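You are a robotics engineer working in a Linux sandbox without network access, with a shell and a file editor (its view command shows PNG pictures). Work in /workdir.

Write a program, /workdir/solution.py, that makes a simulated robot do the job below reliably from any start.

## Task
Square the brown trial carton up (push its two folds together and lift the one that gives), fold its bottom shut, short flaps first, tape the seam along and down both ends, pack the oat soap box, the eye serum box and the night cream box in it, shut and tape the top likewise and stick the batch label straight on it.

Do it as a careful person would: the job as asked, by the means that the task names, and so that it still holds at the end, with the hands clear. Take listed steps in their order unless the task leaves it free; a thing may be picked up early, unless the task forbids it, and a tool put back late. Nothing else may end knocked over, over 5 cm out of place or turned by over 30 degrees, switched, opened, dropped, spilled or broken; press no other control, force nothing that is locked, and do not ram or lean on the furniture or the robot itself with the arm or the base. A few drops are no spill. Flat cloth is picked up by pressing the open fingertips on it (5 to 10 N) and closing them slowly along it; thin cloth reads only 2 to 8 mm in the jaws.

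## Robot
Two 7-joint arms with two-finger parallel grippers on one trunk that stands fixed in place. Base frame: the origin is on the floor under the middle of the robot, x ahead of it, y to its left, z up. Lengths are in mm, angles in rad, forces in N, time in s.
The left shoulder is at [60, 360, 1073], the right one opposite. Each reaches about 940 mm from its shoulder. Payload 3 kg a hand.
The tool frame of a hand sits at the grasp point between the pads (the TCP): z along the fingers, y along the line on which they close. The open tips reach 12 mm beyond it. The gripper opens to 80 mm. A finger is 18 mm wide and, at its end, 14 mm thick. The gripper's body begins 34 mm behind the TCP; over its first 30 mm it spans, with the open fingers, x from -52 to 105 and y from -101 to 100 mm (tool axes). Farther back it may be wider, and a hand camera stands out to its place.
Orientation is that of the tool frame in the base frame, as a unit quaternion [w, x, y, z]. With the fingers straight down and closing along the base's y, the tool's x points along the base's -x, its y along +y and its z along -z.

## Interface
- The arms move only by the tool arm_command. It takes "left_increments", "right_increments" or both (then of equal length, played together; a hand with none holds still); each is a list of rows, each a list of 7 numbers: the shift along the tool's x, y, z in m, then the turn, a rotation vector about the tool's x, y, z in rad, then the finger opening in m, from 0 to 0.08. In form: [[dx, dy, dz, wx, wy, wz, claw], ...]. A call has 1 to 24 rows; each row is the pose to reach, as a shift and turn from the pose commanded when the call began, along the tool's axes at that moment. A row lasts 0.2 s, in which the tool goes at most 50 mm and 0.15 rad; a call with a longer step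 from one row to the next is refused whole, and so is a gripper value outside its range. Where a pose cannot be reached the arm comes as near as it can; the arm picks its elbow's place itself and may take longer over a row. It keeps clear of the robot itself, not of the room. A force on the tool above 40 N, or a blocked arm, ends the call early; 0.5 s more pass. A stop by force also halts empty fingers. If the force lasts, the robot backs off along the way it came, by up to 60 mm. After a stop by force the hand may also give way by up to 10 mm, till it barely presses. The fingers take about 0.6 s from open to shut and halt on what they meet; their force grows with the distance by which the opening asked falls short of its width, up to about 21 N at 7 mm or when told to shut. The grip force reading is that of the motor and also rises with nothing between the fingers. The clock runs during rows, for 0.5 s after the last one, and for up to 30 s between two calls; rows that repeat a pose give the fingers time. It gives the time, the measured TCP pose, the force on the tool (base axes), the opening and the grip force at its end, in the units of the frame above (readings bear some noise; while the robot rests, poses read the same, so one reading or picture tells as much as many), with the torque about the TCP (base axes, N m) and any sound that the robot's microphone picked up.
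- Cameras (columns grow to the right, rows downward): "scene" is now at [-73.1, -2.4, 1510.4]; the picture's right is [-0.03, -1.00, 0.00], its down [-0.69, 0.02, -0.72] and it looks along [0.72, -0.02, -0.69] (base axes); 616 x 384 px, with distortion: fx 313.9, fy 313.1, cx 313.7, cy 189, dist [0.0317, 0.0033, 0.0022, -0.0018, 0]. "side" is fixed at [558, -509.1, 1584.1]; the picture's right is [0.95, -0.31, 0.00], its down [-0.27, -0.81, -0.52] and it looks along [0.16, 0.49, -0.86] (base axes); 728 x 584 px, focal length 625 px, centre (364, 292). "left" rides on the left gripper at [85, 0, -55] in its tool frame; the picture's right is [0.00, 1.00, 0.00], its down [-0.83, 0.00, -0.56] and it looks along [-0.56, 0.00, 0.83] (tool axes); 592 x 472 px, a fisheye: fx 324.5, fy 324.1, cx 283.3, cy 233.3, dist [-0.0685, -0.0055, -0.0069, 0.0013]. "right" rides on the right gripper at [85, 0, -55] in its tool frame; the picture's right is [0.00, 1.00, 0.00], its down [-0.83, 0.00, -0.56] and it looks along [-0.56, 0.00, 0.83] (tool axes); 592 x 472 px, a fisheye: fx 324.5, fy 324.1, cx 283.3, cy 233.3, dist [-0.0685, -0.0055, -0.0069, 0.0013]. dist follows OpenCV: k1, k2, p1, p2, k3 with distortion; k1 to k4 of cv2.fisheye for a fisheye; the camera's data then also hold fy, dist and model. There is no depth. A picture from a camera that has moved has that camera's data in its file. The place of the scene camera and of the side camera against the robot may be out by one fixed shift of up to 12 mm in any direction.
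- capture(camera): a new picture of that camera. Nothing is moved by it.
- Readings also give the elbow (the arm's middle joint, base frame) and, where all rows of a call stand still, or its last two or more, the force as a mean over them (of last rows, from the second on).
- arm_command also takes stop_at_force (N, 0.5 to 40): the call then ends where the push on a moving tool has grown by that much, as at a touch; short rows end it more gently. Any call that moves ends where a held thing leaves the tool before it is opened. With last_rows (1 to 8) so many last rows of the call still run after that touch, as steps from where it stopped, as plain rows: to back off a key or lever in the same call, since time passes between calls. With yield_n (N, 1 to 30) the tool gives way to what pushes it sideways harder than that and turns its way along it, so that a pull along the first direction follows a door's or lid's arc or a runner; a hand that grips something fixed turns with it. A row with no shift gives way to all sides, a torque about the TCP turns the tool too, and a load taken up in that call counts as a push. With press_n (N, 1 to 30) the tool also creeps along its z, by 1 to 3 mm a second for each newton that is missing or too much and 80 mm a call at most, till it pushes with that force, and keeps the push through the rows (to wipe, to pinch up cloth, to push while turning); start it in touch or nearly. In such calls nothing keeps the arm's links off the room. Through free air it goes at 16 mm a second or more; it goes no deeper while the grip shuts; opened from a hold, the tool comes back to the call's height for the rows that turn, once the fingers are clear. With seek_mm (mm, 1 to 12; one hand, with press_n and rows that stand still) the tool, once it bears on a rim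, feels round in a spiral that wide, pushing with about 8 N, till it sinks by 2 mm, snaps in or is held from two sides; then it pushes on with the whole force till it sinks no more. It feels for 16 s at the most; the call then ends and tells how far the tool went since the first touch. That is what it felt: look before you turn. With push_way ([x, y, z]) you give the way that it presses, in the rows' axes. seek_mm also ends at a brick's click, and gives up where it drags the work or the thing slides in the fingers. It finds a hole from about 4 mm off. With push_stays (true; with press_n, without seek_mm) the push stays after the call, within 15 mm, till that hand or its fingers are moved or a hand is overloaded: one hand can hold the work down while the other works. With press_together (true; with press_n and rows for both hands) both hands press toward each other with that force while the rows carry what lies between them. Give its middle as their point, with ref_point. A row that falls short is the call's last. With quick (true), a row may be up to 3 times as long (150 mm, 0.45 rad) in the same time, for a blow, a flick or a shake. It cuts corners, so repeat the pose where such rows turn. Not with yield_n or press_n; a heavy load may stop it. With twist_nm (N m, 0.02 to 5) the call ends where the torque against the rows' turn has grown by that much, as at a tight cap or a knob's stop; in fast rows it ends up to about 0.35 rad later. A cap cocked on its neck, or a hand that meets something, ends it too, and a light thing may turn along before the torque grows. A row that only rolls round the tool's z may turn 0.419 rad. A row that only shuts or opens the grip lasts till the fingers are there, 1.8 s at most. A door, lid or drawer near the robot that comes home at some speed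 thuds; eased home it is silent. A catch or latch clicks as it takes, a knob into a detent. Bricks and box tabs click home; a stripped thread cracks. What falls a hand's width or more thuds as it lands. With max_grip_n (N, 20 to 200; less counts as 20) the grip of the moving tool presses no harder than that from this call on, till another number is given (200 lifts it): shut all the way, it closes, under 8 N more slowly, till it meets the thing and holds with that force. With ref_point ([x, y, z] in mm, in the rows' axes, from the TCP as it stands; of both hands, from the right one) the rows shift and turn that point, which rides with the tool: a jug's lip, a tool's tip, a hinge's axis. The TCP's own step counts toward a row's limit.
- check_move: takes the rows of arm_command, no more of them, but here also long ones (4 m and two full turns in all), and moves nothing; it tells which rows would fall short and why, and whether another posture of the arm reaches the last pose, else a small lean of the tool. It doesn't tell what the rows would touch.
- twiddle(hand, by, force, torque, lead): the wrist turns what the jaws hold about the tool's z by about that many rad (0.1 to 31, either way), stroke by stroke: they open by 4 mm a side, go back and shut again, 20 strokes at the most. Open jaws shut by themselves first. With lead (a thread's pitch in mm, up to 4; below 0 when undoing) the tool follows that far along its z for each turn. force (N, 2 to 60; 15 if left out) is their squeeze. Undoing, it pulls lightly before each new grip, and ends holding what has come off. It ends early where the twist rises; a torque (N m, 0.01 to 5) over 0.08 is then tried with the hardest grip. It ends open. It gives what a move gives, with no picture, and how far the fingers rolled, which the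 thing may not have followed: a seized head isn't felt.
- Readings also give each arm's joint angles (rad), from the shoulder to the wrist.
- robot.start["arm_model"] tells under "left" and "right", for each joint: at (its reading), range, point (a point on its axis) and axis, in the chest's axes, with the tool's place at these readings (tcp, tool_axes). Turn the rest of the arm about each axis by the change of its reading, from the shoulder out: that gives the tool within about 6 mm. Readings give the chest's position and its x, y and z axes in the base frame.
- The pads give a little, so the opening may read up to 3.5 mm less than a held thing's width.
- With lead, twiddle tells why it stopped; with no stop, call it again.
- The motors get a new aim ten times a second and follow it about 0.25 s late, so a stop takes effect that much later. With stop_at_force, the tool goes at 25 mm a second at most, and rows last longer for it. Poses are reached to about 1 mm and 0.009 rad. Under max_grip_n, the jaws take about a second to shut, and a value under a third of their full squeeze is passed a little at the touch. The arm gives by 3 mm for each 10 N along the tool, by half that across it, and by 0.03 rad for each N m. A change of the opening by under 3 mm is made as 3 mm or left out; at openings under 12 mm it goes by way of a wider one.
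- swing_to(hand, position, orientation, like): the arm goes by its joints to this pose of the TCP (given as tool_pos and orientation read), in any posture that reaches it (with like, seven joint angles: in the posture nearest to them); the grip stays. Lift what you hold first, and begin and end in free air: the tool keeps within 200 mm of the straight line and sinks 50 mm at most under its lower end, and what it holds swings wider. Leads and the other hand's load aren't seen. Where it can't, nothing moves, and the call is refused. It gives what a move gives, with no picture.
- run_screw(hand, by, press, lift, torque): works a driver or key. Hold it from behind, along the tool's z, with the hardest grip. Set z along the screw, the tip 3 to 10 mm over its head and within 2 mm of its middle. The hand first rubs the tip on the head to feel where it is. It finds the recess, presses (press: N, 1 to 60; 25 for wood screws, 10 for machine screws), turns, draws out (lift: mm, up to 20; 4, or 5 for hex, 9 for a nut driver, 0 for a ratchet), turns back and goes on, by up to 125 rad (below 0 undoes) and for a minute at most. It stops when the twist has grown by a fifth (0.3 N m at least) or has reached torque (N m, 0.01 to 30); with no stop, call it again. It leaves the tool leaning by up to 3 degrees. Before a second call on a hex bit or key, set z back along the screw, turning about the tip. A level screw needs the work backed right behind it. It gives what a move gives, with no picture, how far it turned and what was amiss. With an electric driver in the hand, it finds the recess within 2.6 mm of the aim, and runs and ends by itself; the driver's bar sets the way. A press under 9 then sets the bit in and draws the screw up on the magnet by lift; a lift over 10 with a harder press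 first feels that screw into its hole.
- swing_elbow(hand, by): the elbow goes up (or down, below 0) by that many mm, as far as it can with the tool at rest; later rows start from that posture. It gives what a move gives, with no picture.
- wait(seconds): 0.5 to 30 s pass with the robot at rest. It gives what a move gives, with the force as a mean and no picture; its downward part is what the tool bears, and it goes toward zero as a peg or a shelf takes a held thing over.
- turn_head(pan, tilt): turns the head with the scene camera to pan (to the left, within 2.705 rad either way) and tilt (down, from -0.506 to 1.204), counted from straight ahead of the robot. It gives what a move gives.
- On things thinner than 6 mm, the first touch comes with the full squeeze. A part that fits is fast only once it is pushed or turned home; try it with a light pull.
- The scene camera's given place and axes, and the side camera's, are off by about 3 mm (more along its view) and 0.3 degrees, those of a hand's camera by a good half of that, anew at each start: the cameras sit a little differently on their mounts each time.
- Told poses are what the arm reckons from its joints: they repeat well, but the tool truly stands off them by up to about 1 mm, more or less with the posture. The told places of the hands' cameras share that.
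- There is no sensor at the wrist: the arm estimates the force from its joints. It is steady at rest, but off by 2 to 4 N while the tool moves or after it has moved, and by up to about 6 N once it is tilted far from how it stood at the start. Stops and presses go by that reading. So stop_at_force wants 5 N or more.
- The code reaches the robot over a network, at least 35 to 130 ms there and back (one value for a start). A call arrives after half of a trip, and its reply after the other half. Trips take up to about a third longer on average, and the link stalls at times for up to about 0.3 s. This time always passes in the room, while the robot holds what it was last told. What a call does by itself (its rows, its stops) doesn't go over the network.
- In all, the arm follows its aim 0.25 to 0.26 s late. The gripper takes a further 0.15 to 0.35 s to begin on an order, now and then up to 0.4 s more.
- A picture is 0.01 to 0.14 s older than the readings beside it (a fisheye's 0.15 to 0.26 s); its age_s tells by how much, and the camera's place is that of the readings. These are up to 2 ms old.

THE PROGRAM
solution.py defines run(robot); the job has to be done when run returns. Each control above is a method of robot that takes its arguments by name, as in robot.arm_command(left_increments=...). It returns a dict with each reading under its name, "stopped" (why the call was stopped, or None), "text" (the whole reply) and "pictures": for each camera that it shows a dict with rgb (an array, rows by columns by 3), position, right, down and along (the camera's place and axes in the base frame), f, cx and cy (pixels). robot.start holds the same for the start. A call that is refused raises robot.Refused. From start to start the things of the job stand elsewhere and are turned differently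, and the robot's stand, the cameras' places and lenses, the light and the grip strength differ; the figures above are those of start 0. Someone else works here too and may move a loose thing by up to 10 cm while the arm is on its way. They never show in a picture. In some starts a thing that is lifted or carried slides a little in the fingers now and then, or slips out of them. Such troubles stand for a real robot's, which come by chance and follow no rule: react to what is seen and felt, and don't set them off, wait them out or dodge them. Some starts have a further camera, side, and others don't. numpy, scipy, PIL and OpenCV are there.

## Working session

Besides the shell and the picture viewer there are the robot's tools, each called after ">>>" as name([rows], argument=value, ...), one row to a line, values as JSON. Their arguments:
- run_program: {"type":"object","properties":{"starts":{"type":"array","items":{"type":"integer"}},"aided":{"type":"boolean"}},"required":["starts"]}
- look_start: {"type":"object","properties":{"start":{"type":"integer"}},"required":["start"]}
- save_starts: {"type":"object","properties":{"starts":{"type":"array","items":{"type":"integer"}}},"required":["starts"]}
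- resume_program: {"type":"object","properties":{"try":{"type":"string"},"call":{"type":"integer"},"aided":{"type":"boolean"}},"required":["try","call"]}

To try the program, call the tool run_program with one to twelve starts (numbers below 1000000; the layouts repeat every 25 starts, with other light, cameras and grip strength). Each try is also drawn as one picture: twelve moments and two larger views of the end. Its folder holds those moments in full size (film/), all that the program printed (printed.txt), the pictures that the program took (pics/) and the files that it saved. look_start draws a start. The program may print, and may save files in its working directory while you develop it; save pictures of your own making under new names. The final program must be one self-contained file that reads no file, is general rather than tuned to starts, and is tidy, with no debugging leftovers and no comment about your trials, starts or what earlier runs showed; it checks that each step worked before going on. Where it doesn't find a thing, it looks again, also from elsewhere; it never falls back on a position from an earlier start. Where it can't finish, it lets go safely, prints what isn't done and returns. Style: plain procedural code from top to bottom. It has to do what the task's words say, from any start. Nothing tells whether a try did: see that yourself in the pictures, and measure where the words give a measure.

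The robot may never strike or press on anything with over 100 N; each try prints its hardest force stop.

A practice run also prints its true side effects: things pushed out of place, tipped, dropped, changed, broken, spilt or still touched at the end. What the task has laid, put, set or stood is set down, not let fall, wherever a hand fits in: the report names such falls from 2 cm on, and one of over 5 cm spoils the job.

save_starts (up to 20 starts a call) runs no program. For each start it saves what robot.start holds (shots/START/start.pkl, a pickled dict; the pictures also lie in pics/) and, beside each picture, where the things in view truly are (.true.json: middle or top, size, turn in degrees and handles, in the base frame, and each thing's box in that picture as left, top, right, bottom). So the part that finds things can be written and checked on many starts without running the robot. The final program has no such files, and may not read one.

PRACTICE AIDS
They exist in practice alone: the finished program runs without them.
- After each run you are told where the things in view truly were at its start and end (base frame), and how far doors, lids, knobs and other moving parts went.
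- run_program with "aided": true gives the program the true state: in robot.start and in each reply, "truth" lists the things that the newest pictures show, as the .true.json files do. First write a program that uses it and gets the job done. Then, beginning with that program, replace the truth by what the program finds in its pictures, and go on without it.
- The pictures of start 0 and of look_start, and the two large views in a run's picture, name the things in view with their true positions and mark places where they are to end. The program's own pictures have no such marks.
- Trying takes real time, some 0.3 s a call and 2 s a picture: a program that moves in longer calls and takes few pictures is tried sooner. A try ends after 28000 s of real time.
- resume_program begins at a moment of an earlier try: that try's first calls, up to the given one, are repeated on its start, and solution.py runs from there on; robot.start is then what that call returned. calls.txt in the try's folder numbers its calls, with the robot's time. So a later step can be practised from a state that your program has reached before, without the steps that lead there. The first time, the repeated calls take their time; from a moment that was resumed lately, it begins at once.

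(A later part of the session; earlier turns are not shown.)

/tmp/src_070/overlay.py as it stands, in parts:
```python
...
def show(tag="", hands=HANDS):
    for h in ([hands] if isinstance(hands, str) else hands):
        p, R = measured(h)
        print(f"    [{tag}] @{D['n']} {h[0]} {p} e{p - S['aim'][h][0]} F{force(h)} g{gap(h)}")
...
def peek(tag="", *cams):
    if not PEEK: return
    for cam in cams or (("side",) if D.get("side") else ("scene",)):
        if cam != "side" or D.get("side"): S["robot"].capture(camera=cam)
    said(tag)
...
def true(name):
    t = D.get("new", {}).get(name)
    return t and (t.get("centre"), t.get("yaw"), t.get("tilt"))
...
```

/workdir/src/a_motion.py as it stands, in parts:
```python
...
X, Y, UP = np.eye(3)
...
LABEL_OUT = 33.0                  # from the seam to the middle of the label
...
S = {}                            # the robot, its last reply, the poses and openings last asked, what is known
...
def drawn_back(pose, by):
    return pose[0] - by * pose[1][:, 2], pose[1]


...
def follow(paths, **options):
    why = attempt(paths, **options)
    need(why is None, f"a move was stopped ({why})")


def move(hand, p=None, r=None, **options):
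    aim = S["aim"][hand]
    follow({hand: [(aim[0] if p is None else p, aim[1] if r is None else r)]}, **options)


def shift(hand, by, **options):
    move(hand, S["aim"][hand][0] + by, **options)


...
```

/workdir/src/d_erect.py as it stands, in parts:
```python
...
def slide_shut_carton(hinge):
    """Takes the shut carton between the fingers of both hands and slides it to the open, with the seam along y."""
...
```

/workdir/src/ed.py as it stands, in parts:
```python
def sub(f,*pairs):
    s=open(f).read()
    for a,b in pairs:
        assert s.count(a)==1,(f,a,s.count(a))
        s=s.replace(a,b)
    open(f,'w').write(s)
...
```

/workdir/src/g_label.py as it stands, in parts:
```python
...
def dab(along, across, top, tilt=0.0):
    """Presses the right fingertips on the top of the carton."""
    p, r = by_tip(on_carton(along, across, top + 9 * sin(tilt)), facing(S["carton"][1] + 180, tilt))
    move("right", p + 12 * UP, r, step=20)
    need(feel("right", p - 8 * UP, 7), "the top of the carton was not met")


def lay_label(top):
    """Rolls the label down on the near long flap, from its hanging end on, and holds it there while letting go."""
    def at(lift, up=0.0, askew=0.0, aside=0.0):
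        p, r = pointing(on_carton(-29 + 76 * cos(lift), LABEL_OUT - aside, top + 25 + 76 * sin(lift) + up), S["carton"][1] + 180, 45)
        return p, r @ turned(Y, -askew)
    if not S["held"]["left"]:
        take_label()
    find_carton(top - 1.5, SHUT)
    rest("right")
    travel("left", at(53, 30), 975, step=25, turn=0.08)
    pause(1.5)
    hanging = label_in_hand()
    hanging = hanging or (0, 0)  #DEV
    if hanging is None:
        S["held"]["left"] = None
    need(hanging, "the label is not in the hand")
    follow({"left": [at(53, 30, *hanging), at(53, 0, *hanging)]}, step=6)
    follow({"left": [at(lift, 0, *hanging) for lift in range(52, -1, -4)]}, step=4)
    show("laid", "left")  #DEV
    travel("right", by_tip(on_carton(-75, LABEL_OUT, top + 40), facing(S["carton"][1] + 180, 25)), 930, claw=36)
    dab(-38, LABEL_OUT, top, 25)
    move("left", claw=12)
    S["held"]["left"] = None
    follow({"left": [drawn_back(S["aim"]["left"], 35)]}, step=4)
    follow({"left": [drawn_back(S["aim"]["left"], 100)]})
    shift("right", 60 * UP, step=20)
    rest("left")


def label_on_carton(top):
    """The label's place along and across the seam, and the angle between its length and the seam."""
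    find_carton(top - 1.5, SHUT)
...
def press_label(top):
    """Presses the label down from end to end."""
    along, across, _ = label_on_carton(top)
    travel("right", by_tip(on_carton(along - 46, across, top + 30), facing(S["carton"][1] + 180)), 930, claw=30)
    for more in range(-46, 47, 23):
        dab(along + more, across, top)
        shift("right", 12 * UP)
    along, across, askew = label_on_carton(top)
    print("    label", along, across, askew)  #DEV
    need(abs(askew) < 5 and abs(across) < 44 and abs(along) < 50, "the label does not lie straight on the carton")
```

```bash
cd /workdir/src; cat d_erect.py
```

```text
# ---------------------------------------------------------------- squaring the carton

def find_flat(near=None):
    """Looks for the flat carton with the left hand: where it is expected, where the head sees it, elsewhere."""
    for near in [near, "head", *[vec(700, y, TABLE) for y in (250, 50)]]:
        if isinstance(near, str):
            rest("left")
            near = (locate_flat(snapshot("scene")) or [None])[0]
        flat = None if near is None else locate_flat(look_down("left", near + vec(-40, 60, 0), 1060))
        if flat:
            print("    flat", flat); said()  #DEV
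            return flat
    raise RuntimeError("the flat carton was not found")


def on_flat(hand, middle, yaw, z):
    """The pose that has a hand's fingertips on its half of the flat carton."""
    out, way = (80, yaw) if hand == "left" else (130, yaw + 180)
    return level(middle + out * heading(way), z), facing(way)


def drag_flat(hands, middle, yaw, goal, goal_yaw):
    """Presses fingertips on the flat carton and draws it over the table. Tells whether they met it."""
    follow({hand: route(hand, on_flat(hand, middle, yaw, TABLE + 100), 900) for hand in hands}, claw=50)
    follow({hand: [on_flat(hand, middle, yaw, TABLE + 45)] for hand in hands}, step=15)
    met = all(feel(hand, on_flat(hand, middle, yaw, TABLE + 15)[0]) for hand in hands)
    show("flat")  #DEV
    if met:
        low = {hand: S["aim"][hand][0][2] - 4 for hand in hands}
        follow({hand: [on_flat(hand, middle + (goal - middle) * t, yaw + (goal_yaw - yaw) * t, low[hand])
                       for t in np.linspace(0, 1, 6)] for hand in hands}, step=12, turn=0.05)
        show("dragged")  #DEV
    follow({hand: [(level(S["aim"][hand][0], TABLE + 100), S["aim"][hand][1])] for hand in hands}, step=20)
    if "right" in hands:
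        rest("right")
    return met


def fetch_carton():
    """Drags the flat carton to where both hands reach its folds."""
    goal = vec(max(700, S["front"] + 134), max(S["edge"] + 338, -120), TABLE)
    middle, yaw = find_flat()
    for k in range(5):
        if abs(middle[0] - goal[0]) < 8 + k and abs(middle[1] - goal[1]) < 14 + k and abs(yaw - 90) < 4 + k:
            S["flat"] = middle, yaw
            return
        if in_reach("right", on_flat("right", middle + 15 * X, yaw, TABLE + 10)):
            hands, end = HANDS, (goal, 90.0)
        else:
            hands, end = ["left"], (vec(goal[0], min(middle[1] - 50, 140), TABLE), yaw)
        middle, yaw = find_flat(end[0] if drag_flat(hands, middle, yaw, *end) else middle)
    raise RuntimeError("the flat carton could not be drawn into place")


def squeeze(way, inward, up, newtons, step):
    """Moves the right hand while it pushes along a way."""
    p, r = S["aim"]["right"]
    follow({"right": [(p + inward * way + up * UP, r)] * (1 if up else 8)}, step=step, press_n=newtons,
           push_way=[float(v) for v in r.T @ way])


def on_right_wall(angle):
    """The pose in which the right fingertips bear the right wall at an angle."""
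    corner, yaw, _ = S["tube"]
    r, out = facing(yaw + 180, max(0.0, angle - 90) / 2), -heading(yaw)
    wall = out * cos(angle) + UP * sin(angle)
    return corner + LENGTH * out + WIDTH * wall - 14 * (UP if angle < 90 else wall) - r @ vec(-9, 0, TIP), r


def on_left_fold(angle):
    """The pose in which the left fingertips back the left fold and the hand leans clear of the rising wall."""
    corner, yaw, _ = S["tube"]
    tilt = np.clip(angle - 38, 0, 25)
    r, high = facing(yaw, tilt), 18 * sin(tilt) + 1.5
    return corner + high * (UP - heading(yaw) * cos(angle) / sin(angle)) - r @ vec(-9, 0, TIP), r


def pop_open():
    """Pushes the two folds together and lifts the right one, which gives."""
    middle, yaw = S["flat"]
    way = heading(yaw)

    def apart():
        return (measured("left")[0] - measured("right")[0]) @ way
    outside = [(level(middle + (FLAT / 2 + 24) * heading(side), TABLE + 40), facing(side)) for side in (yaw, yaw + 180)]
    travel_both([(p + 60 * UP, r) for p, r in outside], 900, claw=44)
    both([outside], step=15)
    for hand, (p, _) in zip(HANDS, outside):
        need(feel(hand, level(p, TABLE + 5), 5) and measured(hand)[0][2] < TABLE + 17, "no room beside the carton")
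    show("table")  #DEV
    (left, r), (right, s) = S["aim"]["left"], S["aim"]["right"]
    both([((left - 21 * way + 0.5 * UP, r), (right + 15 * way + 2.5 * UP, s))], step=4)
    show("in")  #DEV
    for newtons in (14, 28):
        squeeze(way, 0, 0, newtons, 2)
    show("pressed"); peek()  #DEV
    need(abs(apart() - FLAT - 18) < 12, "the folds are not between the hands")
    for stage in ((0, 26, 28, 2), (4, 26, 28, 2), (8, 21, 12, 3), (8, 21, 12, 3)):
        squeeze(way, *stage)
        show("lift"); peek()  #DEV
    need(apart() < FLAT - 4, "the carton did not open")
    S["tube"] = middle + ((measured("left")[0] - middle) @ way - 11) * way, yaw, 25.0
    both([(on_left_fold(angle), on_right_wall(angle)) for angle in range(44, 67, 4)], step=8)
    pause(4)
    show("held"); peek()  #DEV
    follow({"right": [on_right_wall(angle) for angle in range(60, 15, -5)]}, step=12)
    show("let"); peek()  #DEV
    shift("right", -15 * way)
    shift("left", 25 * way + 10 * UP, step=10)
    print("    tube", S["tube"]); peek()  #DEV


def bend_square():
    """Holds the carton by its lowest flap and bends the walls past upright, so that they spring back square."""
    corner, yaw, angle = S["tube"]
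    near, r = heading(yaw + 90), facing(yaw + 90, 56)
    hold = by_tip(corner + (WALL / 2 + FLAP - 14) * near - 110 * heading(yaw) + 22 * UP, r)[0]
    travel("left", (hold + 50 * near + 30 * UP, r), 920, claw=0)
    follow({"left": [(hold + 25 * near, r), (hold, r)]}, step=10)
    need(feel("left", hold - 22 * UP), "the lowest flap was not met")
    shift("left", -9 * UP, step=3)
    show("flap", "left"); peek()  #DEV
    follow({"right": [on_right_wall(a) for a in np.arange(angle - 5, 126, 5)]}, step=8)
    show("125"); peek()  #DEV
    idle = force("right")
    for most in range(128, 146, 2):
        follow({"right": [on_right_wall(most)]}, step=4)
        show(f"{most}", "right")  #DEV
        if np.linalg.norm(force("right") - idle) > 7:
            break
    peek()  #DEV
    pause(10)
    follow({"right": [on_right_wall(a) for a in np.arange(most, 74, -5)]}, step=15)
    S["tube"] = corner, yaw, 90.0
    peek("let")  #DEV
    follow({"left": [(hold, r), (hold + 50 * near + 10 * UP, r)]}, step=10)
    shift("right", 80 * UP - 30 * heading(yaw))
    peek("free")  #DEV


def tube_shows():
    """Looks down on the opened carton and its right wall, and notes its place and the angle of its end walls."""
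    corner, yaw, angle = S["tube"]
    middle = corner - (LENGTH + WIDTH * cos(angle)) / 2 * heading(yaw)
    rest("left")
    for eye in (level(middle - 200 * heading(yaw), 1300), level(middle - 240 * heading(yaw), 1340)):
        found, share = fit_carton(look_from("right", eye), lying_tube, (*middle[:2], yaw, angle))
        said()  #DEV
        if share > 0.95:
            middle, yaw, angle = vec(*found[:2], TABLE), *found[2:]
            S["tube"] = middle + (LENGTH + WIDTH * cos(angle) + 2) / 2 * heading(yaw), yaw, angle
            S["carton"] = middle, yaw
            return True
    return False


def square_carton():
    if not ("tube" in S and tube_shows() and S["tube"][2] > 15):
        fetch_carton()
        pop_open()
    bend_square()
    need(tube_shows() and abs(S["tube"][2] - 90) < 10, "the carton does not stay square")


# ---------------------------------------------------------------- turning and placing the carton

def clasping(pinch, yaw, roll, half):
    """The poses in which the open fingertips of the two hands are on the end walls."""
    axis = heading(yaw)
    down = turned(axis, roll) @ -UP
    slant = 14 * min(1.0, 1.42 * cos(roll))
    return [by_tip(pinch + side * axis * (half + 9 * sin(slant)),
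                   axes(down * sin(slant) - side * axis * cos(slant), -down)) for side in (1, -1)]


def span():
    """Half the distance between the fingertips of the two hands."""
    left, right = [p + TIP * r[:, 2] for p, r in map(measured, HANDS)]
    return np.linalg.norm(left - right) / 2


def tumble(middle, yaw, offset, roll, goal):
    """Takes the carton by its end walls and gives it a quarter turn, its top going away from the robot.

    middle and goal are the middle of its walls before and after; the hands take it at an offset from there.
    """
    pinch, end = middle + turned(UP, yaw - 90) @ offset, goal + turned(Y, 90) @ offset
    travel_both(clasping(pinch + 50 * UP, yaw, roll, 150), 1060, claw=50)
    both([clasping(pinch, yaw, roll, 135)], step=15)
    both([clasping(pinch, yaw, roll, 109.5)], step=5)
    half = span() - 9 * abs(S["aim"]["left"][1][:, 2] @ turned(heading(yaw), roll) @ UP)
    show(f"clasp {half:.1f}")  #DEV
    need(111 < half < 116, "the carton is not between the hands")
    half -= 3.6
    both([clasping(pinch + 20 * UP, yaw, roll, half)], step=8)
    both([clasping(pinch + (end - pinch) * t + UP * (20 + 55 * sin(180 * t)), yaw + (90 - yaw) * t, roll + 90 * t, half)
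          for t in np.linspace(0.1, 1, 10)], step=12, turn=0.08)
    show("turned"); peek()  #DEV
    both([clasping(end, 90, roll + 90, half)], step=5)
    show("down")  #DEV
    both([clasping(end, 90, roll + 90, 135)], step=8)
    both([clasping(end + 60 * UP, 90, roll + 90, 150), clasping(level(end, 1060), 90, 0, 200)])


def carton_shows(*shapes):
    """Looks down on the carton with the right hand and notes its place. Returns the shape that it has, or None.

    A shape is a function that gives the carton's corners, with the values that it takes after x, y and yaw.
    """
    middle, yaw = S["carton"]
    for eye in (level(middle, 1300), level(middle - 60 * Y, 1330)):
        picture = look_from("right", eye)
        fits = [fit_carton(picture, lambda x, y, yaw: corners(x, y, yaw, *more), (*middle[:2], yaw))
                for corners, *more in shapes]
        said()  #DEV
        (found, share), shape = max(zip(fits, shapes), key=lambda result: result[0][1])
        if share > 0.94:
            S["carton"] = vec(*found[:2], TABLE), found[2]
            return shape
    return None


def find_carton(hinge, *bends):
    """Finds the standing carton. Returns which of these bends its upper flaps have."""
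    shape = carton_shows(*[(standing_carton, hinge, *bend) for bend in bends])
    need(shape, "the carton does not stand as it should")
    return shape[2:]


def quarter_turn(before, after, height, offset, roll, goal):
    """Turns the carton from the shape before to the shape after.

    The hands set it down more exactly than the camera sees it, so the difference corrects later pictures.
    """
    for _ in range(3):
        try:
            tumble(level(S["carton"][0], height), S["carton"][1], offset, roll, goal)
            S["carton"] = level(goal, TABLE), 90.0
        except RuntimeError:
            stand_back()
        rest("left")
        shape = carton_shows(before, after)
        need(shape, "the carton has fallen out of the hands")
        if shape == after:
            error = S["carton"][0] - level(goal, TABLE)
            if np.linalg.norm(error) < 7:
                S["camera error"] = S["camera error"] + error / 2 @ S["aim"]["right"][1]
                S["carton"] = S["carton"][0] - error / 2, S["carton"][1]
            return
    raise RuntimeError("the carton could not be turned")


def turn_bottom_up():
    goal = vec(705, S["carton"][0][1], BOTTOM_UP - 52)
    quarter_turn((lying_tube, 90), (standing_carton, BOTTOM_UP, *OPEN), TABLE + 78.5, vec(-20, 0, 40), -35, goal)


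def turn_upright():
    place = open_place(360, 360)
    quarter_turn((standing_carton, BOTTOM_UP, *SHUT), (lying_carton,), BOTTOM_UP - 51.5, vec(-40, 0, 10), -35,
                 level(place, TABLE + 78.5))
    quarter_turn((lying_carton,), (standing_carton, UPRIGHT, *OPEN), TABLE + 78.5, vec(-25, 0, 40), -65,
                 level(place, UPRIGHT - 51.5))


def work_place():
    return vec(np.clip(S["front"] + 100, 655, 697), 55, TABLE)


def open_place(least=380, most=520):
    """Where the carton has room for a hand at each end, between the parked boxes and the label feeder."""
    return vec(705, S["edge"] + np.clip(-S["edge"], least + 15, most + 15), TABLE)


def slide_by_flap(goal, yaw, top):
    """Takes the carton by its upright near flap and slides it to a place and azimuth."""
    def on_flap(middle, way, z):
        return level(middle + heading(way + 90) * WIDTH / 2, z), facing(way + 180)
    middle, way = S["carton"]
    travel("right", on_flap(middle, way, top + 30), top + 80, claw=44)
    need(not feel("right", on_flap(middle, way, top - 7)[0]), "the flap was not where it seemed")
    move("right", claw=0)
    show("flap", "right")  #DEV
    need(gap("right") > 0.7, "the flap was missed")
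    follow({"right": [on_flap(middle + (goal - middle) * t, way + (yaw - way) * t, top - 6.5)
                      for t in np.linspace(0.1, 1, 10)]}, step=10, turn=0.06)
    move("right", claw=44)
    shift("right", 50 * UP, step=20)
    S["carton"] = goal, yaw


# ---------------------------------------------------------------- the flaps

def facing_tips(turn, out, z, carton=None):
    """Poses with the two hands' fingertips opposite each other, out from the carton's middle.

    With turn 0 they are on the line of the seam, with turn 90 across it. The wrists lean apart where the hands
    are close, and together where the far one would be out of reach.
    """
    middle, yaw = carton or S["carton"]
    tilt = np.interp(out, (46, 58, 87, 132, 152), (12, 10, 3, -4, -12))
    return [by_tip(level(middle + heading(way) * out, z), facing(way, tilt)) for way in (yaw + turn, yaw + turn + 180)]


def slide_shut_carton(hinge):
    """Takes the shut carton between the fingers of both hands and slides it to the open, with the seam along y."""
    goal, yaw, top = open_place(), 90.0, hinge + 1
    for _ in range(4):
        find_carton(hinge, SHUT)
        middle, way = S["carton"]
        if np.linalg.norm(middle - goal) < 20 and abs(way - yaw) < 5:
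            return
        rest(*HANDS, posture=ELBOW_OUT)
        travel_both(facing_tips(0, END + 24, top + 40), top + 100, claw=70)
        both([facing_tips(0, END + 24, top - 26)], step=12)
        both([facing_tips(0, END + 7, top - 26)], step=5)
        show("vice")  #DEV
        both([facing_tips(0, END + 7, top - 26, (middle + (goal - middle) * t, way + (yaw - way) * t))
              for t in np.linspace(0.1, 1, 10)], step=10, turn=0.06)
        S["carton"] = goal, yaw
        both([facing_tips(0, END + 24, top - 26), facing_tips(0, END + 24, top + 70)], step=15)
        rest(*HANDS)
    raise RuntimeError("the carton did not slide along")


def spread_long_flaps(hinge):
    rest(*HANDS, posture=ELBOW_OUT)
    travel_both(facing_tips(90, 100, hinge + 110), hinge + 140, claw=0)
    both([facing_tips(90, 58, hinge + 100), facing_tips(90, 58, hinge + 55)], step=15)
    both([facing_tips(90, 66 + 55 * sin(bend), hinge + 2 + 55 * cos(bend)) for bend in range(0, 81, 10)], step=10)
    pause(2)
    both([facing_tips(90, 110, hinge + 110)])
    rest(*HANDS)


def open_out(hinge):
    """Slides the open carton to where both hands reach all its flaps, and spreads the long ones out of the way."""
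    for _ in range(6):
        if find_carton(hinge, OPEN, SPREAD) == SPREAD:
            return
        middle, yaw = S["carton"]
        if np.linalg.norm(middle - work_place()) < 9 and abs(yaw - SLANT) < 3:
            spread_long_flaps(hinge)
        else:
            slide_by_flap(work_place(), SLANT, hinge + FLAP)
    raise RuntimeError("the carton could not be brought into place with its long flaps spread")


def fold_short_flaps(hinge):
    """Bends the short flaps far into the carton, so that they spring back level."""
    low = hinge - 4
    travel_both(facing_tips(0, 132, hinge + 100), hinge + 140, claw=0)
    both([facing_tips(0, 130, low + 50)], step=15)
    both([facing_tips(0, 121 - 50 * sin(bend), low + 2 + 50 * cos(bend)) for bend in range(0, 91, 10)], step=10)
    both([facing_tips(0, out, low - deep) for out, deep in ((64, 15), (68, 32), (89, 32))], step=8)
    pause(4)
    show("deep"); peek()  #DEV
    held_up = [measured(hand)[0][2] - S["aim"][hand][0][2] for hand in HANDS]
    both([facing_tips(0, 64, low - 25), facing_tips(0, 64, low + 40), facing_tips(0, 70, hinge + 100)], step=15)
    need(1 < min(held_up) and max(held_up) < 8, "a short flap did not go down under the fingers")


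def fold_long_flaps(hinge):
    both([facing_tips(45, 130, hinge + 100), facing_tips(90, 150, hinge + 90)])
    both([facing_tips(90, 152, hinge + 32)], step=15)
    both([facing_tips(90, 100, hinge + 45), facing_tips(90, 58, hinge + 42)], step=10)
    both([facing_tips(90, 48, hinge + 25), facing_tips(90, 46, hinge + 1)], step=8)
    pause(3)
    show("long"); peek()  #DEV
    both([facing_tips(90, 50, hinge + 70), facing_tips(90, 100, hinge + 130)])


def fold_flaps(hinge):
    for _ in range(3):
        if find_carton(hinge, SPREAD, FOLDED) == FOLDED:
            S["flaps"] = FOLDED
            return
        rest(*HANDS, posture=ELBOW_OUT)
        fold_short_flaps(hinge)
        fold_long_flaps(hinge)
        rest(*HANDS)
    raise RuntimeError("the flaps do not stay folded")
```

```bash
cd /workdir/src; cat e_tape.py f_pack.py c_boxes.py
```

```text
# ---------------------------------------------------------------- the tape gun

def find_left(what, locate, near):
    """Looks for the gun or the label with the left hand: where it is expected, where the head sees it, elsewhere."""
    for near in [near, "head", *[vec(x, S["edge"] + y, TABLE) for y in (1020, 880) for x in (720, 620)]]:
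        if isinstance(near, str):
            rest("left")
            near = (locate(snapshot("scene")) or [None])[0]
        found = None if near is None else locate(look_down("left", near, 980))
        if found:
            return found
    raise RuntimeError(f"the {what} was not found")


def find_label():
    S["label"] = find_left("batch label", locate_label, S.get("label", [None])[0])
    p, yaw = S["label"]
    S["feeder"] = level(p + 14 * heading(yaw), TABLE), yaw, (144, 118, FEEDER_TOP - TABLE)
    return p, yaw


def find_gun():
    S["gun"] = find_left("tape gun", locate_gun, S.get("gun", [None])[0])
    return S["gun"]


def on_handle(gun, z):
    return level(gun[0], z), facing(gun[1] + 180)


def holds_gun():
    return 17 < gap("left") < 27


def drag_gun(goal):
    """Nips the top of the gun's handle, with the hand above the feeder, and draws the gun over the table."""
    travel("left", on_handle(S["gun"], TABLE + 130), 930, claw=44)
    feel("left", on_handle(S["gun"], TABLE + 48)[0])
    attempt({"left": [S["aim"]["left"]]}, claw=0)
    show("nip", "left")  #DEV
    if 15 < gap("left") < 38 and not attempt({"left": [on_handle(goal, S["aim"]["left"][0][2])]}, step=6, turn=0.04):
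        S["gun"] = goal
    move("left", claw=44)
    shift("left", 50 * UP, step=20)


def gun_room(gun):
    """The room that the gun, and the hand deep on its handle, have to the feeder and the carton."""
    p, r = on_handle(gun, TABLE + TIP)
    points = np.vstack([hand_points((p, r), 40), p + lattice(-203, -30, -45, 80, -30, 10) @ r.T])
    return room(points, [S["feeder"], (*S["carton"], (LENGTH, WIDTH, 230))])


def free_place(gun):
    """The nearest place of the gun in which the hand gets down round its handle."""
    for _, x, y in sorted((np.hypot(x, y), x, y) for x in range(-150, 151, 10) for y in range(-150, 151, 10)):
        place = gun[0] + vec(x, y, 0), gun[1]
        further = place[0] + 15 * unit(place[0] - shoulder("left")), gun[1]
        if place[0][0] > S["front"] + 60 and in_reach("left", on_handle(further, TABLE + TIP)) and gun_room(place) > 14:
            return place
    raise RuntimeError("there is no room for the hand round the tape gun's handle")


def gun_ready():
    """The way from above the table to where the gun waits, upright and clear of the carton."""
    return [(vec(690, 460, 1050), facing(190)), (vec(690, 340, 1110), axes(-Y, UP + 0.5 * X))]


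def take_gun():
    """Takes the gun deep in the left hand, with the palm on its handle."""
    find_label()
    for _ in range(6):
        gun = find_gun()
        S.setdefault("gun home", gun)
        grasp = on_handle(gun, TABLE + TIP + 0.6)
        if gun_room(gun) < 6 or not in_reach("left", grasp):
            drag_gun(free_place(gun))
            continue
        travel("left", on_handle(gun, TABLE + 90), 930, claw=40)
        if not feel("left", grasp[0] + 6 * UP):
            attempt({"left": [grasp]}, step=1.2)
            show("deep", "left")  #DEV
            for claw in (28, 19, 0):
                attempt({"left": [S["aim"]["left"]]}, claw=claw)
            if holds_gun() and not attempt({"left": [on_handle(gun, TABLE + 40)]}, step=6) and holds_gun():
                show("gun up", "left"); gun_in_hand()  #DEV
                S["held"]["left"] = "gun"
                follow({"left": [on_handle(gun, 900)]}, step=12)
                if DROP: return  #DEV
                return follow({"left": route("left", gun_ready()[0], 1000) + gun_ready()[1:]}, step=30, turn=0.1)
        move("left", claw=40)
        move("left", *on_handle(gun, TABLE + 100), step=20)
    raise RuntimeError("the tape gun could not be picked up")


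def lay_gun_down():
    """Lays the gun down near where it was at first, but with room for the hand."""
    gun = S["gun"] = free_place(S["gun home"])
    follow({"left": [*gun_ready()[::-1], on_handle(gun, 900), on_handle(gun, TABLE + 100)]}, step=30, turn=0.1)
    follow({"left": [on_handle(gun, TABLE + 35)]}, step=12)
    attempt({"left": [on_handle(gun, TABLE + TIP + 1.5)]}, step=2)
    move("left", claw=40)
    S["held"]["left"] = None
    shift("left", 90 * UP, step=20)


def return_gun():
    """Draws the gun back to where it lay at first."""
    home = S["gun home"]
    for _ in range(4):
        p, yaw = find_gun()
        if np.linalg.norm(p - home[0]) < 20 and abs(wrap(yaw - home[1])) < 8:
            return
        drag_gun((home[0] + 6 * heading(home[1] + 90), home[1]))
    raise RuntimeError("the tape gun is not back in its place")


# ---------------------------------------------------------------- taping

def on_carton(along, across, z):
    """A point given along and across the seam, from the carton's middle."""
    middle, yaw = S["carton"]
    return level(middle + along * heading(yaw) + across * heading(yaw + 90), z)


def rolling(along, z, lean, twist=0.0, across=0.0):
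    """The pose that has the axle of the gun's roller over the seam and the gun leaning ahead by an angle.

    The hand leans by twist more than the gun, which so is pried round in the jaws and pressed against a wall.
    """
    ahead = heading(S["carton"][1])
    r = axes(np.cross(ahead, UP), ahead * sin(lean) + UP * cos(lean))
    return on_carton(along, across, z) - r @ ROLLER, r @ turned(UP, -SAG * sin(lean) - twist)


def astride(z):
    """The pose that has the open right fingertips on both long flaps, at the near end of the seam."""
    return by_tip(on_carton(-78, 0, z), facing(S["carton"][1] + 180, 8))


def at_the_side(z):
    """The pose that has the right fingertips near the hinge of the right flap, with the hand clear of the gun."""
    return by_tip(on_carton(0, -57, z), facing(S["carton"][1] - 100, 45))


def roll(*stops, step=5):
    """Takes the roller through stops, each as for rolling(). Returns how often the tape was heard to unwind."""
    S["sounds"] = []
    follow({"left": [rolling(*stop) for stop in stops]}, step=step, turn=0.1)
    roller()  #DEV
    need(15 < gap("left") < 36, "the tape gun left the hand")
    return S["sounds"].count("rip")


def leverage():
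    """The moment in N m with which the gun tries to turn in the jaws."""
    return vec(*S["last"]["left_moment"]) @ measured("left")[1][:, 2]


def pry(along, z, lean, moment):
    """Twists the hand till the roller presses on a wall with that moment, or the gun forces the jaws far apart."""
    idle = leverage()
    for twist in np.sign(moment) * np.arange(2, 19, 2):
        roll((along, z, lean, twist))
        if gap("left") > 25.4 or (leverage() - idle) / moment > 1:
            break
    return twist


def roll_to_far_end(top, low):
    """Rolls on at the height low, then down the far wall, where the blade cuts. Tells whether the tape took."""
    stuck = roll((END - 6, low - 3, 41), step=7) > 1
    roll((END + 20, low, 48), (END + 20, top - 18, 54))
    twist = pry(END + 13, top - 18, 54, 0.8)
    stuck &= roll((END + 13, top - LEG, 54, twist), step=4) > 0
    peek()  #DEV
    for lean in (42, 38, 34, 30):
        roll((END + 13, top - LEG, lean, twist))
        if "snap" in S["sounds"]:
            break
    roll((END + 25, top - LEG, lean), (END + 30, top - LEG + 10, 35), (END + 30, top + 60, 35), step=12)
    gun_in_hand()  #DEV
    return stuck


def tack_flaps(top):
    """Holds the long flaps down and tapes the far half of the seam, so that they stay shut by themselves.

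    Returns the height at which the roller presses on the seam.
    """
    travel("right", astride(top + 90), top + 150, claw=70)
    follow({"right": [astride(top + 60), astride(top - 10)]}, step=8)
    show("hold", "right"); peek()  #DEV
    need(measured("right")[0][2] < top + TIP + 6, "the long flaps do not go down")
    follow({"left": [rolling(40, top + 110, 45, across=120), rolling(25, top + 50, 45)]}, turn=0.1)
    roll((25, top + 18, 45), step=10)
    low = next((top + 6 - 3 * k for k in range(6) if roll((25 + 2 * k, top + 8 - 3 * k, 45), step=4)), None)
    need(low is not None, "the tape does not take")
    need(roll_to_far_end(top, low), "the tape does not take")
    S["flaps"] = SHUT
    follow({"right": [astride(top + 50)]}, step=15)
    peek("tacked")  #DEV
    return low


def tape_seam(top, low):
    """Runs one strip up the near wall, along the seam and down the far wall. Tells whether it took all the way."""
    travel("right", at_the_side(top + 50), top + 70, claw=0)
    follow({"right": [at_the_side(top - 5)]}, step=8)
    show("side", "right"); peek()  #DEV
    roll((0, top + 60, 10), (-END - 28, top + 50, 10), step=40)
    roll((-END - 24, top - LEG, 15), step=15)
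    twist = pry(-END - 13, top - LEG, 15, -1.15)
    stuck = roll((-END - 13, top - 3, 15, twist), step=4) > 0
    roll((-END - 12, top - 3, 15), (-END - 12, top + 15, 18), (-END + 6, top + 17, 41))
    stuck &= roll((-END + 10, low + 2, 41), (0, low, 41)) > 2
    peek()  #DEV
    stuck &= roll_to_far_end(top, low)
    follow({"right": [at_the_side(top + 50)]}, step=15)
    return stuck


def taped(hinge):
    """Looks at the seam and at both ends. Tells whether tape lies all along them."""
    find_carton(hinge, SHUT)
    yaw = S["carton"][1]
    good = tape_shows(snapshot("right"), on_carton(0, 0, hinge + 1.5), heading(yaw + 90), heading(yaw), END - 10)
    for hand, side in (("right", -1), ("left", 1)):
        picture = look_from(hand, on_carton(side * 225, side * 100, hinge + 100), yaw + 128 - 90 * side, 14)
        good &= tape_shows(picture, on_carton(side * END, 0, hinge - 24), heading(yaw + 90), UP, 16)
        rest(hand)
    return good


def tape_shut(hinge):
    top = hinge + 1.5
    take_gun()
    find_carton(hinge, S["flaps"])
    low = tack_flaps(top)
    need(tape_seam(top, low), "the tape does not take all the way")
    lay_gun_down()
    rest(*HANDS)
    need(taped(hinge), "tape is missing on the seam or on an end")


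# ---------------------------------------------------------------- packing

def stowing(name):
    """A grasp with which the hand can follow a box down into the carton, or None."""
    p, yaw, size = S["boxes"][name]
    _, out, reach, tilt, _ = STOWED[name]
    for way in sorted(wrap(yaw + np.arange(0, 360, 90 if size[0] == size[1] else 180)), key=abs):
        pose = p + UP * (size[2] + 1) - heading(way) * (out - reach), facing(way, tilt)
        if can_take("right", pose) and can_take("right", drawn_back(pose, 110)) and clearance(name, pose) > 2:
            return (pose,)
    return None


def stow(name):
    """Carries the box in the right hand into the carton and sets it down."""
    side, _, reach, tilt, floor = STOWED[name]
    size = S["boxes"][name][2]
    p, r = on_carton(0, side * reach, floor + size[2] + 1), facing(S["carton"][1] + side * 90, tilt)
    travel("right", (level(p, 975), r), 975, step=30)
    move("right", p + 30 * UP, step=14)
    show("over", "right")  #DEV
    feel("right", p)
    show("set", "right")  #DEV
    need(measured("right")[0][2] < p[2] + 14, f"the {name} does not go down into the carton")
    move("right", claw=size[1] + 16)
    S["held"]["right"] = None
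    move("right", level(p, 975), step=20)


def shows_inside(name):
    middle, yaw = S["carton"]
    view = chart(snapshot("right"), level(middle, TABLE + 40), heading(yaw), heading(yaw + 90), (104, 70), 1.5)
    print("    inside", name, [int(part.sum() * 2.25) for part in patches(view, tinted(view, BOXES[name][0]), 0, 60)])  #DEV
    return bool(patches(view, tinted(view, BOXES[name][0]), 0, 450))


def pack(name):
    for _ in range(6):
        find_carton(UPRIGHT, SPREAD)
        if shows_inside(name):
            del S["boxes"][name]
            return
        if take_box(name, stowing):
            stow(name)
        else:
            find_box(name)
            if stowing(name) is None:
                park_box(name)
    raise RuntimeError(f"the {name} could not be packed")


# ---------------------------------------------------------------- the three boxes

def survey():
    """Finds the table's edges and, roughly, the boxes."""
    rest(*HANDS)
    S["last"] = S["robot"].turn_head(pan=0.0, tilt=0.8)
    picture = snapshot("scene")
    S["front"], S["edge"] = table_edges(picture)
    need(480 < S["front"] < 680 and S["edge"] < -250, "the table's edges were not found")
    print("   table", S["front"], S["edge"])  #DEV
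    for name, (_, size) in BOXES.items():
        near = spot_box(picture, name)
        if near is not None:
            S["boxes"][name] = level(near, TABLE), 0.0, size


def note_box(picture, name, near):
    box = locate_box(picture, name, near)
    if box is not None:
        S["boxes"][name] = box
    print("    box", name, box and (box[0][:2], round(box[1]), box[2][1]), "true", true(name))  #DEV
    return box


def find_box(name):
    """Looks for a box where it was last, then where the head sees it, then all over the table's right part."""
    sweep = [vec(x, S["edge"] + y, TABLE) for y in (120, 300, 480) for x in (660, 820)]
    for near in [S["boxes"].get(name, [None])[0], "head", *sweep]:
        if isinstance(near, str):
            rest("right")
            near = spot_box(snapshot("scene"), name)
        if near is not None and note_box(look_down("right", near, S["clear"]), name, near):
            return S["boxes"][name]
    raise RuntimeError(f"the {name} was not found")


def other_boxes(name):
    carton = [(*S["carton"], (LENGTH, WIDTH + 100, 178))] if "carton" in S else []
    return [box for other, box in S["boxes"].items() if other != name] + carton


def opening_for(box):
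    return min(80.0, box[2][1] + 24)


def clearance(name, pose):
    """The room that the open right hand has at a pose, to the table and to the other boxes."""
    points = hand_points(pose, opening_for(S["boxes"][name]))
    return min(room(points, other_boxes(name)), 2 * (points[:, 2].min() - TABLE))


def grasps(name):
    """Ways to take a box across its width, the handiest first, as (pose, the same pose with the pads upright)."""
    p, yaw, size = S["boxes"][name]
    found = []
    for way, tilt, aside, off in itertools.product(yaw + np.arange(0, 360, 90 if size[0] == size[1] else 180),
                                                   range(-40, 31, 10), range(-18, 19, 6), (0, -0.25, 0.25)):
        at = p + UP * (size[2] - 9 + 0.1 * abs(tilt)) + heading(way) * off * size[0]
        pose = at, turned(heading(way), aside) @ facing(way, tilt)
        if can_take("right", pose) and can_take("right", drawn_back(pose, 110)):
            spare = clearance(name, pose)
            cost = abs(tilt) / 4 + abs(aside) + 24 * abs(off) + abs(roll_of("right", pose)[0]) / 30
            found += [(cost + 3 * max(0, 12 - spare), pose, (at, facing(way, tilt)))] * int(spare > 2)
    return [(pose, upright) for _, pose, upright in sorted(found, key=lambda entry: entry[0])]


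def holds_box(name):
    return abs(gap("right") - S["boxes"][name][2][1] + 1.5) < 4.5


def take_box(name, choose):
    """Picks a box up with the grasp that choose() names. Returns what choose() planned, or None if it failed."""
    box = S["boxes"][name]
    for _ in range(3):
        plan = choose(name)
        if plan is None:
            return None
        travel("right", drawn_back(plan[0], 110), S["clear"], claw=opening_for(box))
        before, box = box, note_box(snapshot("right"), name, box[0])
        if box is None:
            return None
        if np.linalg.norm(box[0] - before[0]) < 15 and abs(wrap(box[1] - before[1], 90)) < 10:
            break
    plan = choose(name)
    if plan is None:
        return None
    travel("right", drawn_back(plan[0], 60), 0, step=20)
    if not feel("right", plan[0][0], 7):
        attempt({"right": [plan[0]]}, claw=box[2][1] - 7)
        if holds_box(name) and not attempt({"right": [(plan[0][0] + 48 * UP, plan[0][1])]}, step=12):
            if holds_box(name):
                print("    grip", S["last"]["right_gripper_force"])  #DEV
                S["held"]["right"] = name, plan[0]
                return plan
    release_box(name)
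    return None


def release_box(name):
    S["held"]["right"] = None
    move("right", claw=opening_for(S["boxes"][name]))
    move("right", drawn_back(S["aim"]["right"], 110)[0], step=25)


def parking(name):
    """A grasp for a box and the pose that sets it down in a row along the table's right edge."""
    p, yaw, size = S["boxes"][name]
    body = lattice(-size[0] / 2, size[0] / 2, -size[1] / 2, size[1] / 2, 0, size[2])
    places = [vec(x, S["edge"] + 62, TABLE) for x in np.arange(S["front"] + 65, 930, 10)]
    places = sorted((place for place in places if room(body + place, other_boxes(name)) > 18),
                    key=lambda place: abs(place[0] - S["front"] - PARKED[name]))
    for pose, (at, upright) in grasps(name):
        way = azimuth(upright[:, 0])
        for place in places:
            for turn in (turned(UP, 180 - way), turned(UP, -way)):
                put = place + turn @ (at - p), turn @ upright
                if can_take("right", put) and clearance(name, put) > 8:
                    return pose, put, place
    return None


def park_box(name):
    """Moves a box to the row along the table's right edge. Tells whether it lies there."""
    plan = take_box(name, parking)
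    if plan:
        _, put, place = plan
        print("    park", name, plan[0][0], "lean", plan[0][1][:, 2] * 57, "->", place)  #DEV
        if not attempt({"right": route("right", (put[0] + 15 * UP, put[1]), put[0][2] + 48)}, step=25):
            attempt({"right": [(put[0] - 2 * UP, put[1])]}, step=5, stop_at_force=6)
            S["boxes"][name] = place, 0.0, S["boxes"][name][2]
        release_box(name)
    p, yaw, size = note_box(snapshot("right"), name, S["boxes"][name][0]) or find_box(name)
    return abs(p[1] - S["edge"] - 62) < 15 and abs(wrap(yaw, 90 if size[0] == size[1] else 180)) < 15


def park_boxes():
    """Sets the boxes aside, so that the carton has room."""
    for name in BOXES:
        find_box(name)
    waiting = sorted(BOXES, key=lambda name: S["boxes"][name][0][1])
    for _ in range(12):
        name = waiting.pop(0)
        if not park_box(name):
            waiting.append(name)
        if not waiting:
            return rest("right")
    raise RuntimeError("the boxes could not be set aside")
```

```bash
cd /workdir; ls runs | tail -5; ls runs/072*/ runs/072*/pics; cat runs/072*/log.txt | cut -c1-200; sed -n '25,50p' runs/072*/joints.txt | cut -c1-220; cat src/trace.txt; cat lg
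```

```text
068_start7
069_start7
070_start7
071_start7
072_start7
runs/072_start7/:
calls.txt
film
film.png
joints.txt
log.txt
pics
printed.txt
solution.py
state.pkl

runs/072_start7/pics:
609_right.json
609_right.png
612_left.json
612_left.png
616_left.json
616_left.png
628_right.json
628_right.png
637_right.json
637_right.png
653_right.json
653_right.png
655_right.json
655_right.png
STEP 16 lay the label on @547 t=1219
    white [706.3 454.3  -4.4] 0.96 ([713.0, 453.0, 805.0], -94.0, 0)
    white [704.5 455.9  -4.5] 0.96 ([713.0, 453.0, 805.0], -94.0, 0)
    [shut] @561 l [661.7 458.6 824.6] e[ 3.1 -0.9  8.6] F[ 4.  -0.2 17.7] g0.7
    fit [706.9   0.4  89. ] 0.975
    T  @566 bt=90 bw=92 ft=90 lt=90 lw=88 rt=90 | C [784.0, 0.0, 782.0] y-92 t90
([672.0, -18.0, 904.0], 179.0, 55) [674.3  17.7 951.2]
    label in hand 69 -0.07536159565167429 3.5835342832785284
    [laid] @578 l [679.2  48.1 862.9] e[0.8 0.2 2.4] F[-0.8  4.   9.4] g0.4
STEP 17 press the label down @587 t=1307
    fit [729.7  59.9  67.8] 0.973
    T  @590 bt=90 bw=92 ft=90 lt=90 rt=90 rw=88 | C [801.0, 32.0, 782.0] y-113 t90 | inside [731.0, 61.0, 738.0] y-113 tNone
    white [704.3  78.9 248. ] 0.98 ([702.0, 71.0, 835.0], 158.0, 0)
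   !! 606 ['right hand out of reach, approached as far as the arm can: row 2 (row 2: the arm is stretched; short by 5.0 mm and 0.0 rad)']
    TROUBLE press_label a move was stopped (out of reach)
DEV EXC 606     ~~~~~~^^^^^^^^^^^^^^^^^^^^^^^^^^^^^^^^^^^^^^^^^^^^^^^^^^^^^^^^^^^^^^^^^^^^^^^^^^^^^^^
  File "solution.py", line 224, in follow
    need(why is None, f"a move was stopped ({why})")
    ~~~~^^^^^^^^^^^^^^^^^^^^^^^^^^^^^^^^^^^^^^^^^^^^
  File "solution.py", line 169, in need
    raise RuntimeError(trouble)
RuntimeError: a move was stopped (out of reach)

END @606 t=1332.9 real=151
576 arm_command [677.8  17.9 921.3] [10 51 10 70 40 83 -8] [ 348  292 1210] | [ 671.3 -130.4 1030.1] [  6  17  12 104  21  54 -84] [ 230 -326 1350]
577 arm_command [678.8  47.8 868.7] [  9  54  10  72  39  81 -13] [ 358  301 1194] | [ 671.3 -130.4 1030.1] [  6  17  12 104  21  54 -84] [ 230 -326 1350]
578 arm_command [679.2  48.1 862.9] [ 10  54   8  71  41  81 -14] [ 358  297 1190] | [ 671.2 -130.5 1030.2] [  6  17  12 104  21  54 -84] [ 230 -326 1350]
579 arm_command [679.2  48.1 862.8] [ 10  54   8  71  41  81 -14] [ 358  297 1190] | [672.  -79.6 887.4] [  7  32  15 105  26  37 -89] [ 292 -309 1297]
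580 arm_command [679.2  48.1 862.8] [ 10  54   8  71  41  81 -14] [ 358  297 1190] | [673.3 -42.5 862.5] [ 11  37  16 102  25  34 -86] [ 307 -292 1276]
581 arm_command [679.2  47.9 862.9] [ 10  54   8  71  41  81 -14] [ 358  297 1190] | [672.9 -42.3 850.1] [ 10  39  16 102  25  33 -87] [ 311 -291 1270]
582 arm_command [679.1  48.  862.9] [ 10  54   8  72  41  81 -14] [ 358  297 1190] | [672.9 -42.1 850.1] [ 10  39  16 102  25  33 -87] [ 311 -291 1270]
583 arm_command [695.6  69.6 884.6] [  8  55   7  67  40  85 -12] [ 361  307 1187] | [672.9 -42.2 850.1] [ 10  39  16 102  25  33 -87] [ 311 -291 1270]
584 arm_command [744.1 132.  946.5] [  3  63   7  44  37 101  -7] [ 378  332 1143] | [673.  -42.  850.2] [ 10  39  16 102  25  33 -87] [ 311 -291 1270]
585 arm_command [744.1 131.5 946.2] [  3  63   7  44  37 101  -7] [ 378  332 1142] | [673.3 -42.9 909.4] [ 10  32  16 102  24  39 -84] [ 289 -297 1297]
586 arm_command [ 520.   430.6 1079.2] [ -2 -14  -6 133  -1  61  -8] [  60  369 1399] | [673.  -42.4 909.9] [ 10  32  16 102  24  39 -84] [ 289 -297 1297]
587 swing_to [ 520.5  430.  1079.5] [ -8 -14   0 133   0  61  -9] [  62  361 1400] | [672.9 -42.4 910. ] [ 10  32  16 102  24  39 -84] [ 289 -297 1297]
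588 arm_command [ 520.5  430.1 1079.7] [ -8 -14   0 133   0  61  -9] [  62  361 1400] | [ 647.5    0.4 1218.8] [  16   14   22   85  -19   66 -139] [ 197 -290 1361]
589 wait [ 520.6  430.  1079.6] [ -8 -14   0 133   0  61  -9] [  62  361 1400] | [ 647.5    0.3 1218.6] [  16   14   22   85  -19   66 -138] [ 197 -290 1361]
591 wait [ 520.6  430.  1079.6] [ -8 -14   0 133   0  61  -9] [  62  361 1400] | [ 647.5    0.3 1218.6] [  16   14   22   85  -19   66 -138] [ 197 -290 1361]
593 arm_command [ 520.4  430.1 1079.7] [ -8 -14   0 133   0  61  -9] [  62  361 1400] | [684.6  29.8 877.7] [ 28  46   6  78  -5  56 -33] [ 308 -220 1233]
594 arm_command [ 520.3  430.  1079.7] [ -8 -14   0 133   0  61  -9] [  62  361 1400] | [684.3  29.8 860.6] [ 28  48   6  78  -5  54 -33] [ 312 -218 1225]
595 arm_command [ 520.5  430.1 1079.6] [ -8 -14   0 133   0  61  -9] [  62  361 1400] | [684.2  29.3 847.6] [ 28  49   6  78  -6  53 -33] [ 315 -217 1219]
596 arm_command [ 520.7  430.1 1079.6] [ -8 -14   0 133   0  61  -9] [  62  361 1400] | [684.3  29.3 859. ] [ 28  48   6  78  -5  54 -33] [ 312 -219 1225]
597 arm_command [ 520.5  430.  1079.7] [ -8 -14   0 133   0  61  -9] [  62  361 1400] | [692.5  51.  859.8] [ 29  52   6  71  -6  58 -32] [ 317 -208 1204]
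598 arm_command [ 520.5  430.1 1079.6] [ -8 -14   0 133   0  61  -9] [  62  361 1400] | [693.2  51.  847.7] [ 29  53   6  71  -6  57 -32] [ 320 -206 1198]
599 arm_command [ 520.6  430.1 1079.6] [ -8 -14   0 133   0  61  -9] [  62  361 1400] | [692.8  51.1 859.3] [ 29  52   6  71  -6  57 -32] [ 318 -208 1204]
600 arm_command [ 520.5  430.  1079.7] [ -8 -14   0 133   0  61  -9] [  62  361 1400] | [701.4  72.2 859.8] [ 30  57   6  62  -6  62 -31] [ 322 -196 1178]
601 arm_command [ 520.5  430.1 1079.6] [ -8 -14   0 133   0  61  -9] [  62  361 1400] | [701.4  72.1 847.6] [ 30  58   6  62  -6  61 -31] [ 324 -196 1172]
602 arm_command [ 520.6  430.1 1079.6] [ -8 -14   0 133   0  61  -9] [  62  361 1400] | [701.4  71.8 859. ] [ 30  57   6  62  -6  61 -31] [ 323 -197 1178]
603 arm_command [ 520.4  430.1 1079.7] [ -8 -14   0 133   0  61  -9] [  62  361 1400] | [710.1  93.9 859.8] [ 32  63   6  50  -6  67 -31] [ 326 -184 1141]
fetch_carton pop_open bend_square tumble slide_by_flap take_gun tack_flaps tape_seam lay_gun_down take_box stow
#!/bin/bash
d=$(ls -d /workdir/runs/${1:-[0-9]}* | tail -1); sed 's/| C \[[^|]*//; s/ [blfr]t=-\?[01]\b//g' $d/log.txt
```

```bash
cd /workdir; tail -60 runs/072*/calls.txt | cut -c1-250
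```

```text
547 1219.1 s capture
548 1221.8 s arm_command
549 1223.0 s wait
550 1223.0 s capture
551 1228.5 s arm_command
552 1230.3 s arm_command
553 1231.3 s wait
554 1231.4 s capture
555 1236.8 s arm_command
556 1239.0 s arm_command
557 1241.0 s swing_to
558 1246.8 s arm_command
559 1248.2 s arm_command
560 1250.2 s arm_command
561 1251.4 s arm_command
562 1256.0 s arm_command
563 1257.8 s arm_command
564 1259.5 s arm_command
565 1260.6 s wait
566 1260.7 s capture
567 1266.1 s arm_command
568 1267.8 s arm_command
569 1268.8 s swing_to
570 1274.1 s arm_command
571 1275.2 s arm_command
572 1277.2 s wait
573 1281.4 s arm_command
574 1282.5 s wait
575 1282.5 s capture
576 1284.3 s arm_command
577 1289.7 s arm_command
578 1290.9 s arm_command
579 1293.2 s arm_command
580 1294.4 s arm_command
581 1295.9 s arm_command
582 1297.0 s arm_command
583 1299.4 s arm_command
584 1300.5 s arm_command
585 1301.7 s arm_command
586 1305.4 s arm_command
587 1306.6 s swing_to
588 1311.9 s arm_command
589 1313.0 s wait
590 1313.1 s capture
591 1314.2 s wait
592 1314.3 s capture
593 1318.9 s arm_command
594 1319.7 s arm_command
595 1321.2 s arm_command
596 1322.0 s arm_command
597 1322.9 s arm_command
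598 1324.5 s arm_command
599 1325.2 s arm_command
600 1326.2 s arm_command
601 1327.7 s arm_command
602 1328.4 s arm_command
603 1329.4 s arm_command
604 1331.0 s arm_command
605 1331.9 s arm_command
606 1332.9 s arm_command
```

```bash
cd /workdir; ls runs/072*/film; cat runs/072*/printed.txt | tail; cat dev/sheet.py
```

```text
00_1219s.png
01_1219s.png
02_1219s.png
03_1284s.png
04_1284s.png
05_1284s.png
06_1284s.png
07_1284s.png
08_1284s.png
09_1333s.png
10_1333s.png
11_1333s.png

END @606 t=1332.9 real=151

import sys
from PIL import Image, ImageDraw
def sheet(files,out,cols,scale=1.0,crop=None,labels=None):
    ims=[Image.open(f).convert('RGB') if isinstance(f,str) else f for f in files]
    if crop: ims=[i.crop(crop) for i in ims]
    ims=[i.resize((int(i.width*scale),int(i.height*scale)),Image.LANCZOS) for i in ims]
    w=max(i.width for i in ims);h=max(i.height for i in ims)
    rows=(len(ims)+cols-1)//cols
    S=Image.new('RGB',(w*cols,h*rows))
    d=ImageDraw.Draw(S)
    for k,i in enumerate(ims):
        S.paste(i,(k%cols*w,k//cols*h))
        lab=labels[k] if labels else (files[k][-28:] if isinstance(files[k],str) else str(k))
        d.rectangle((k%cols*w,k//cols*h,k%cols*w+6*len(lab)+4,k//cols*h+12),fill=(0,0,0))
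        d.text((k%cols*w+2,k//cols*h),lab,fill=(255,255,0))
    S.save(out)
if __name__=='__main__':
    sheet(sys.argv[4:],sys.argv[1],int(sys.argv[2]),float(sys.argv[3]))
```

```bash
cd /workdir/src; cat ed.py; python3 - <<'E'
from ed import *
sub('g_label.py', ('''    dab(-38, LABEL_OUT, top, 25)
    move("left", claw=12)
    S["held"]["left"] = None
    follow({"left": [drawn_back(S["aim"]["left"], 35)]}, step=4)
    follow({"left": [drawn_back(S["aim"]["left"], 100)]})
''','''    dab(-38, LABEL_OUT, top, 25)
    shift("right", -7 * UP, step=4)
    move("left", claw=12)
    S["held"]["left"] = None
    show("open"); peek("open", "scene"); print(true("batch label"))  #DEV
    for _ in range(7):
        follow({"left": [drawn_back(S["aim"]["left"], 5)]}, step=4)
        show("back"); peek("back", "scene"); print(true("batch label"))  #DEV
    follow({"left": [drawn_back(S["aim"]["left"], 100)]})
    show("away"); peek("away", "scene"); print(true("batch label"))  #DEV
'''),
('''    """Presses the label down from end to end."""
''','''    """Presses the label down from end to end."""
    slide_shut_carton(top - 1.5)
'''))
E
./mk.py dev 'go_on(16,18)' 069 s20
```

```text
def sub(f,*pairs):
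    s=open(f).read()
    for a,b in pairs:
        assert s.count(a)==1,(f,a,s.count(a))
        s=s.replace(a,b)
    open(f,'w').write(s)
def between(f,a,b,new):
    s=open(f).read(); i=s.index(a); j=s.index(b,i) if b else len(s)
    open(f,'w').write(s[:i]+new+s[j:])
resume 069_start7 call 547
```

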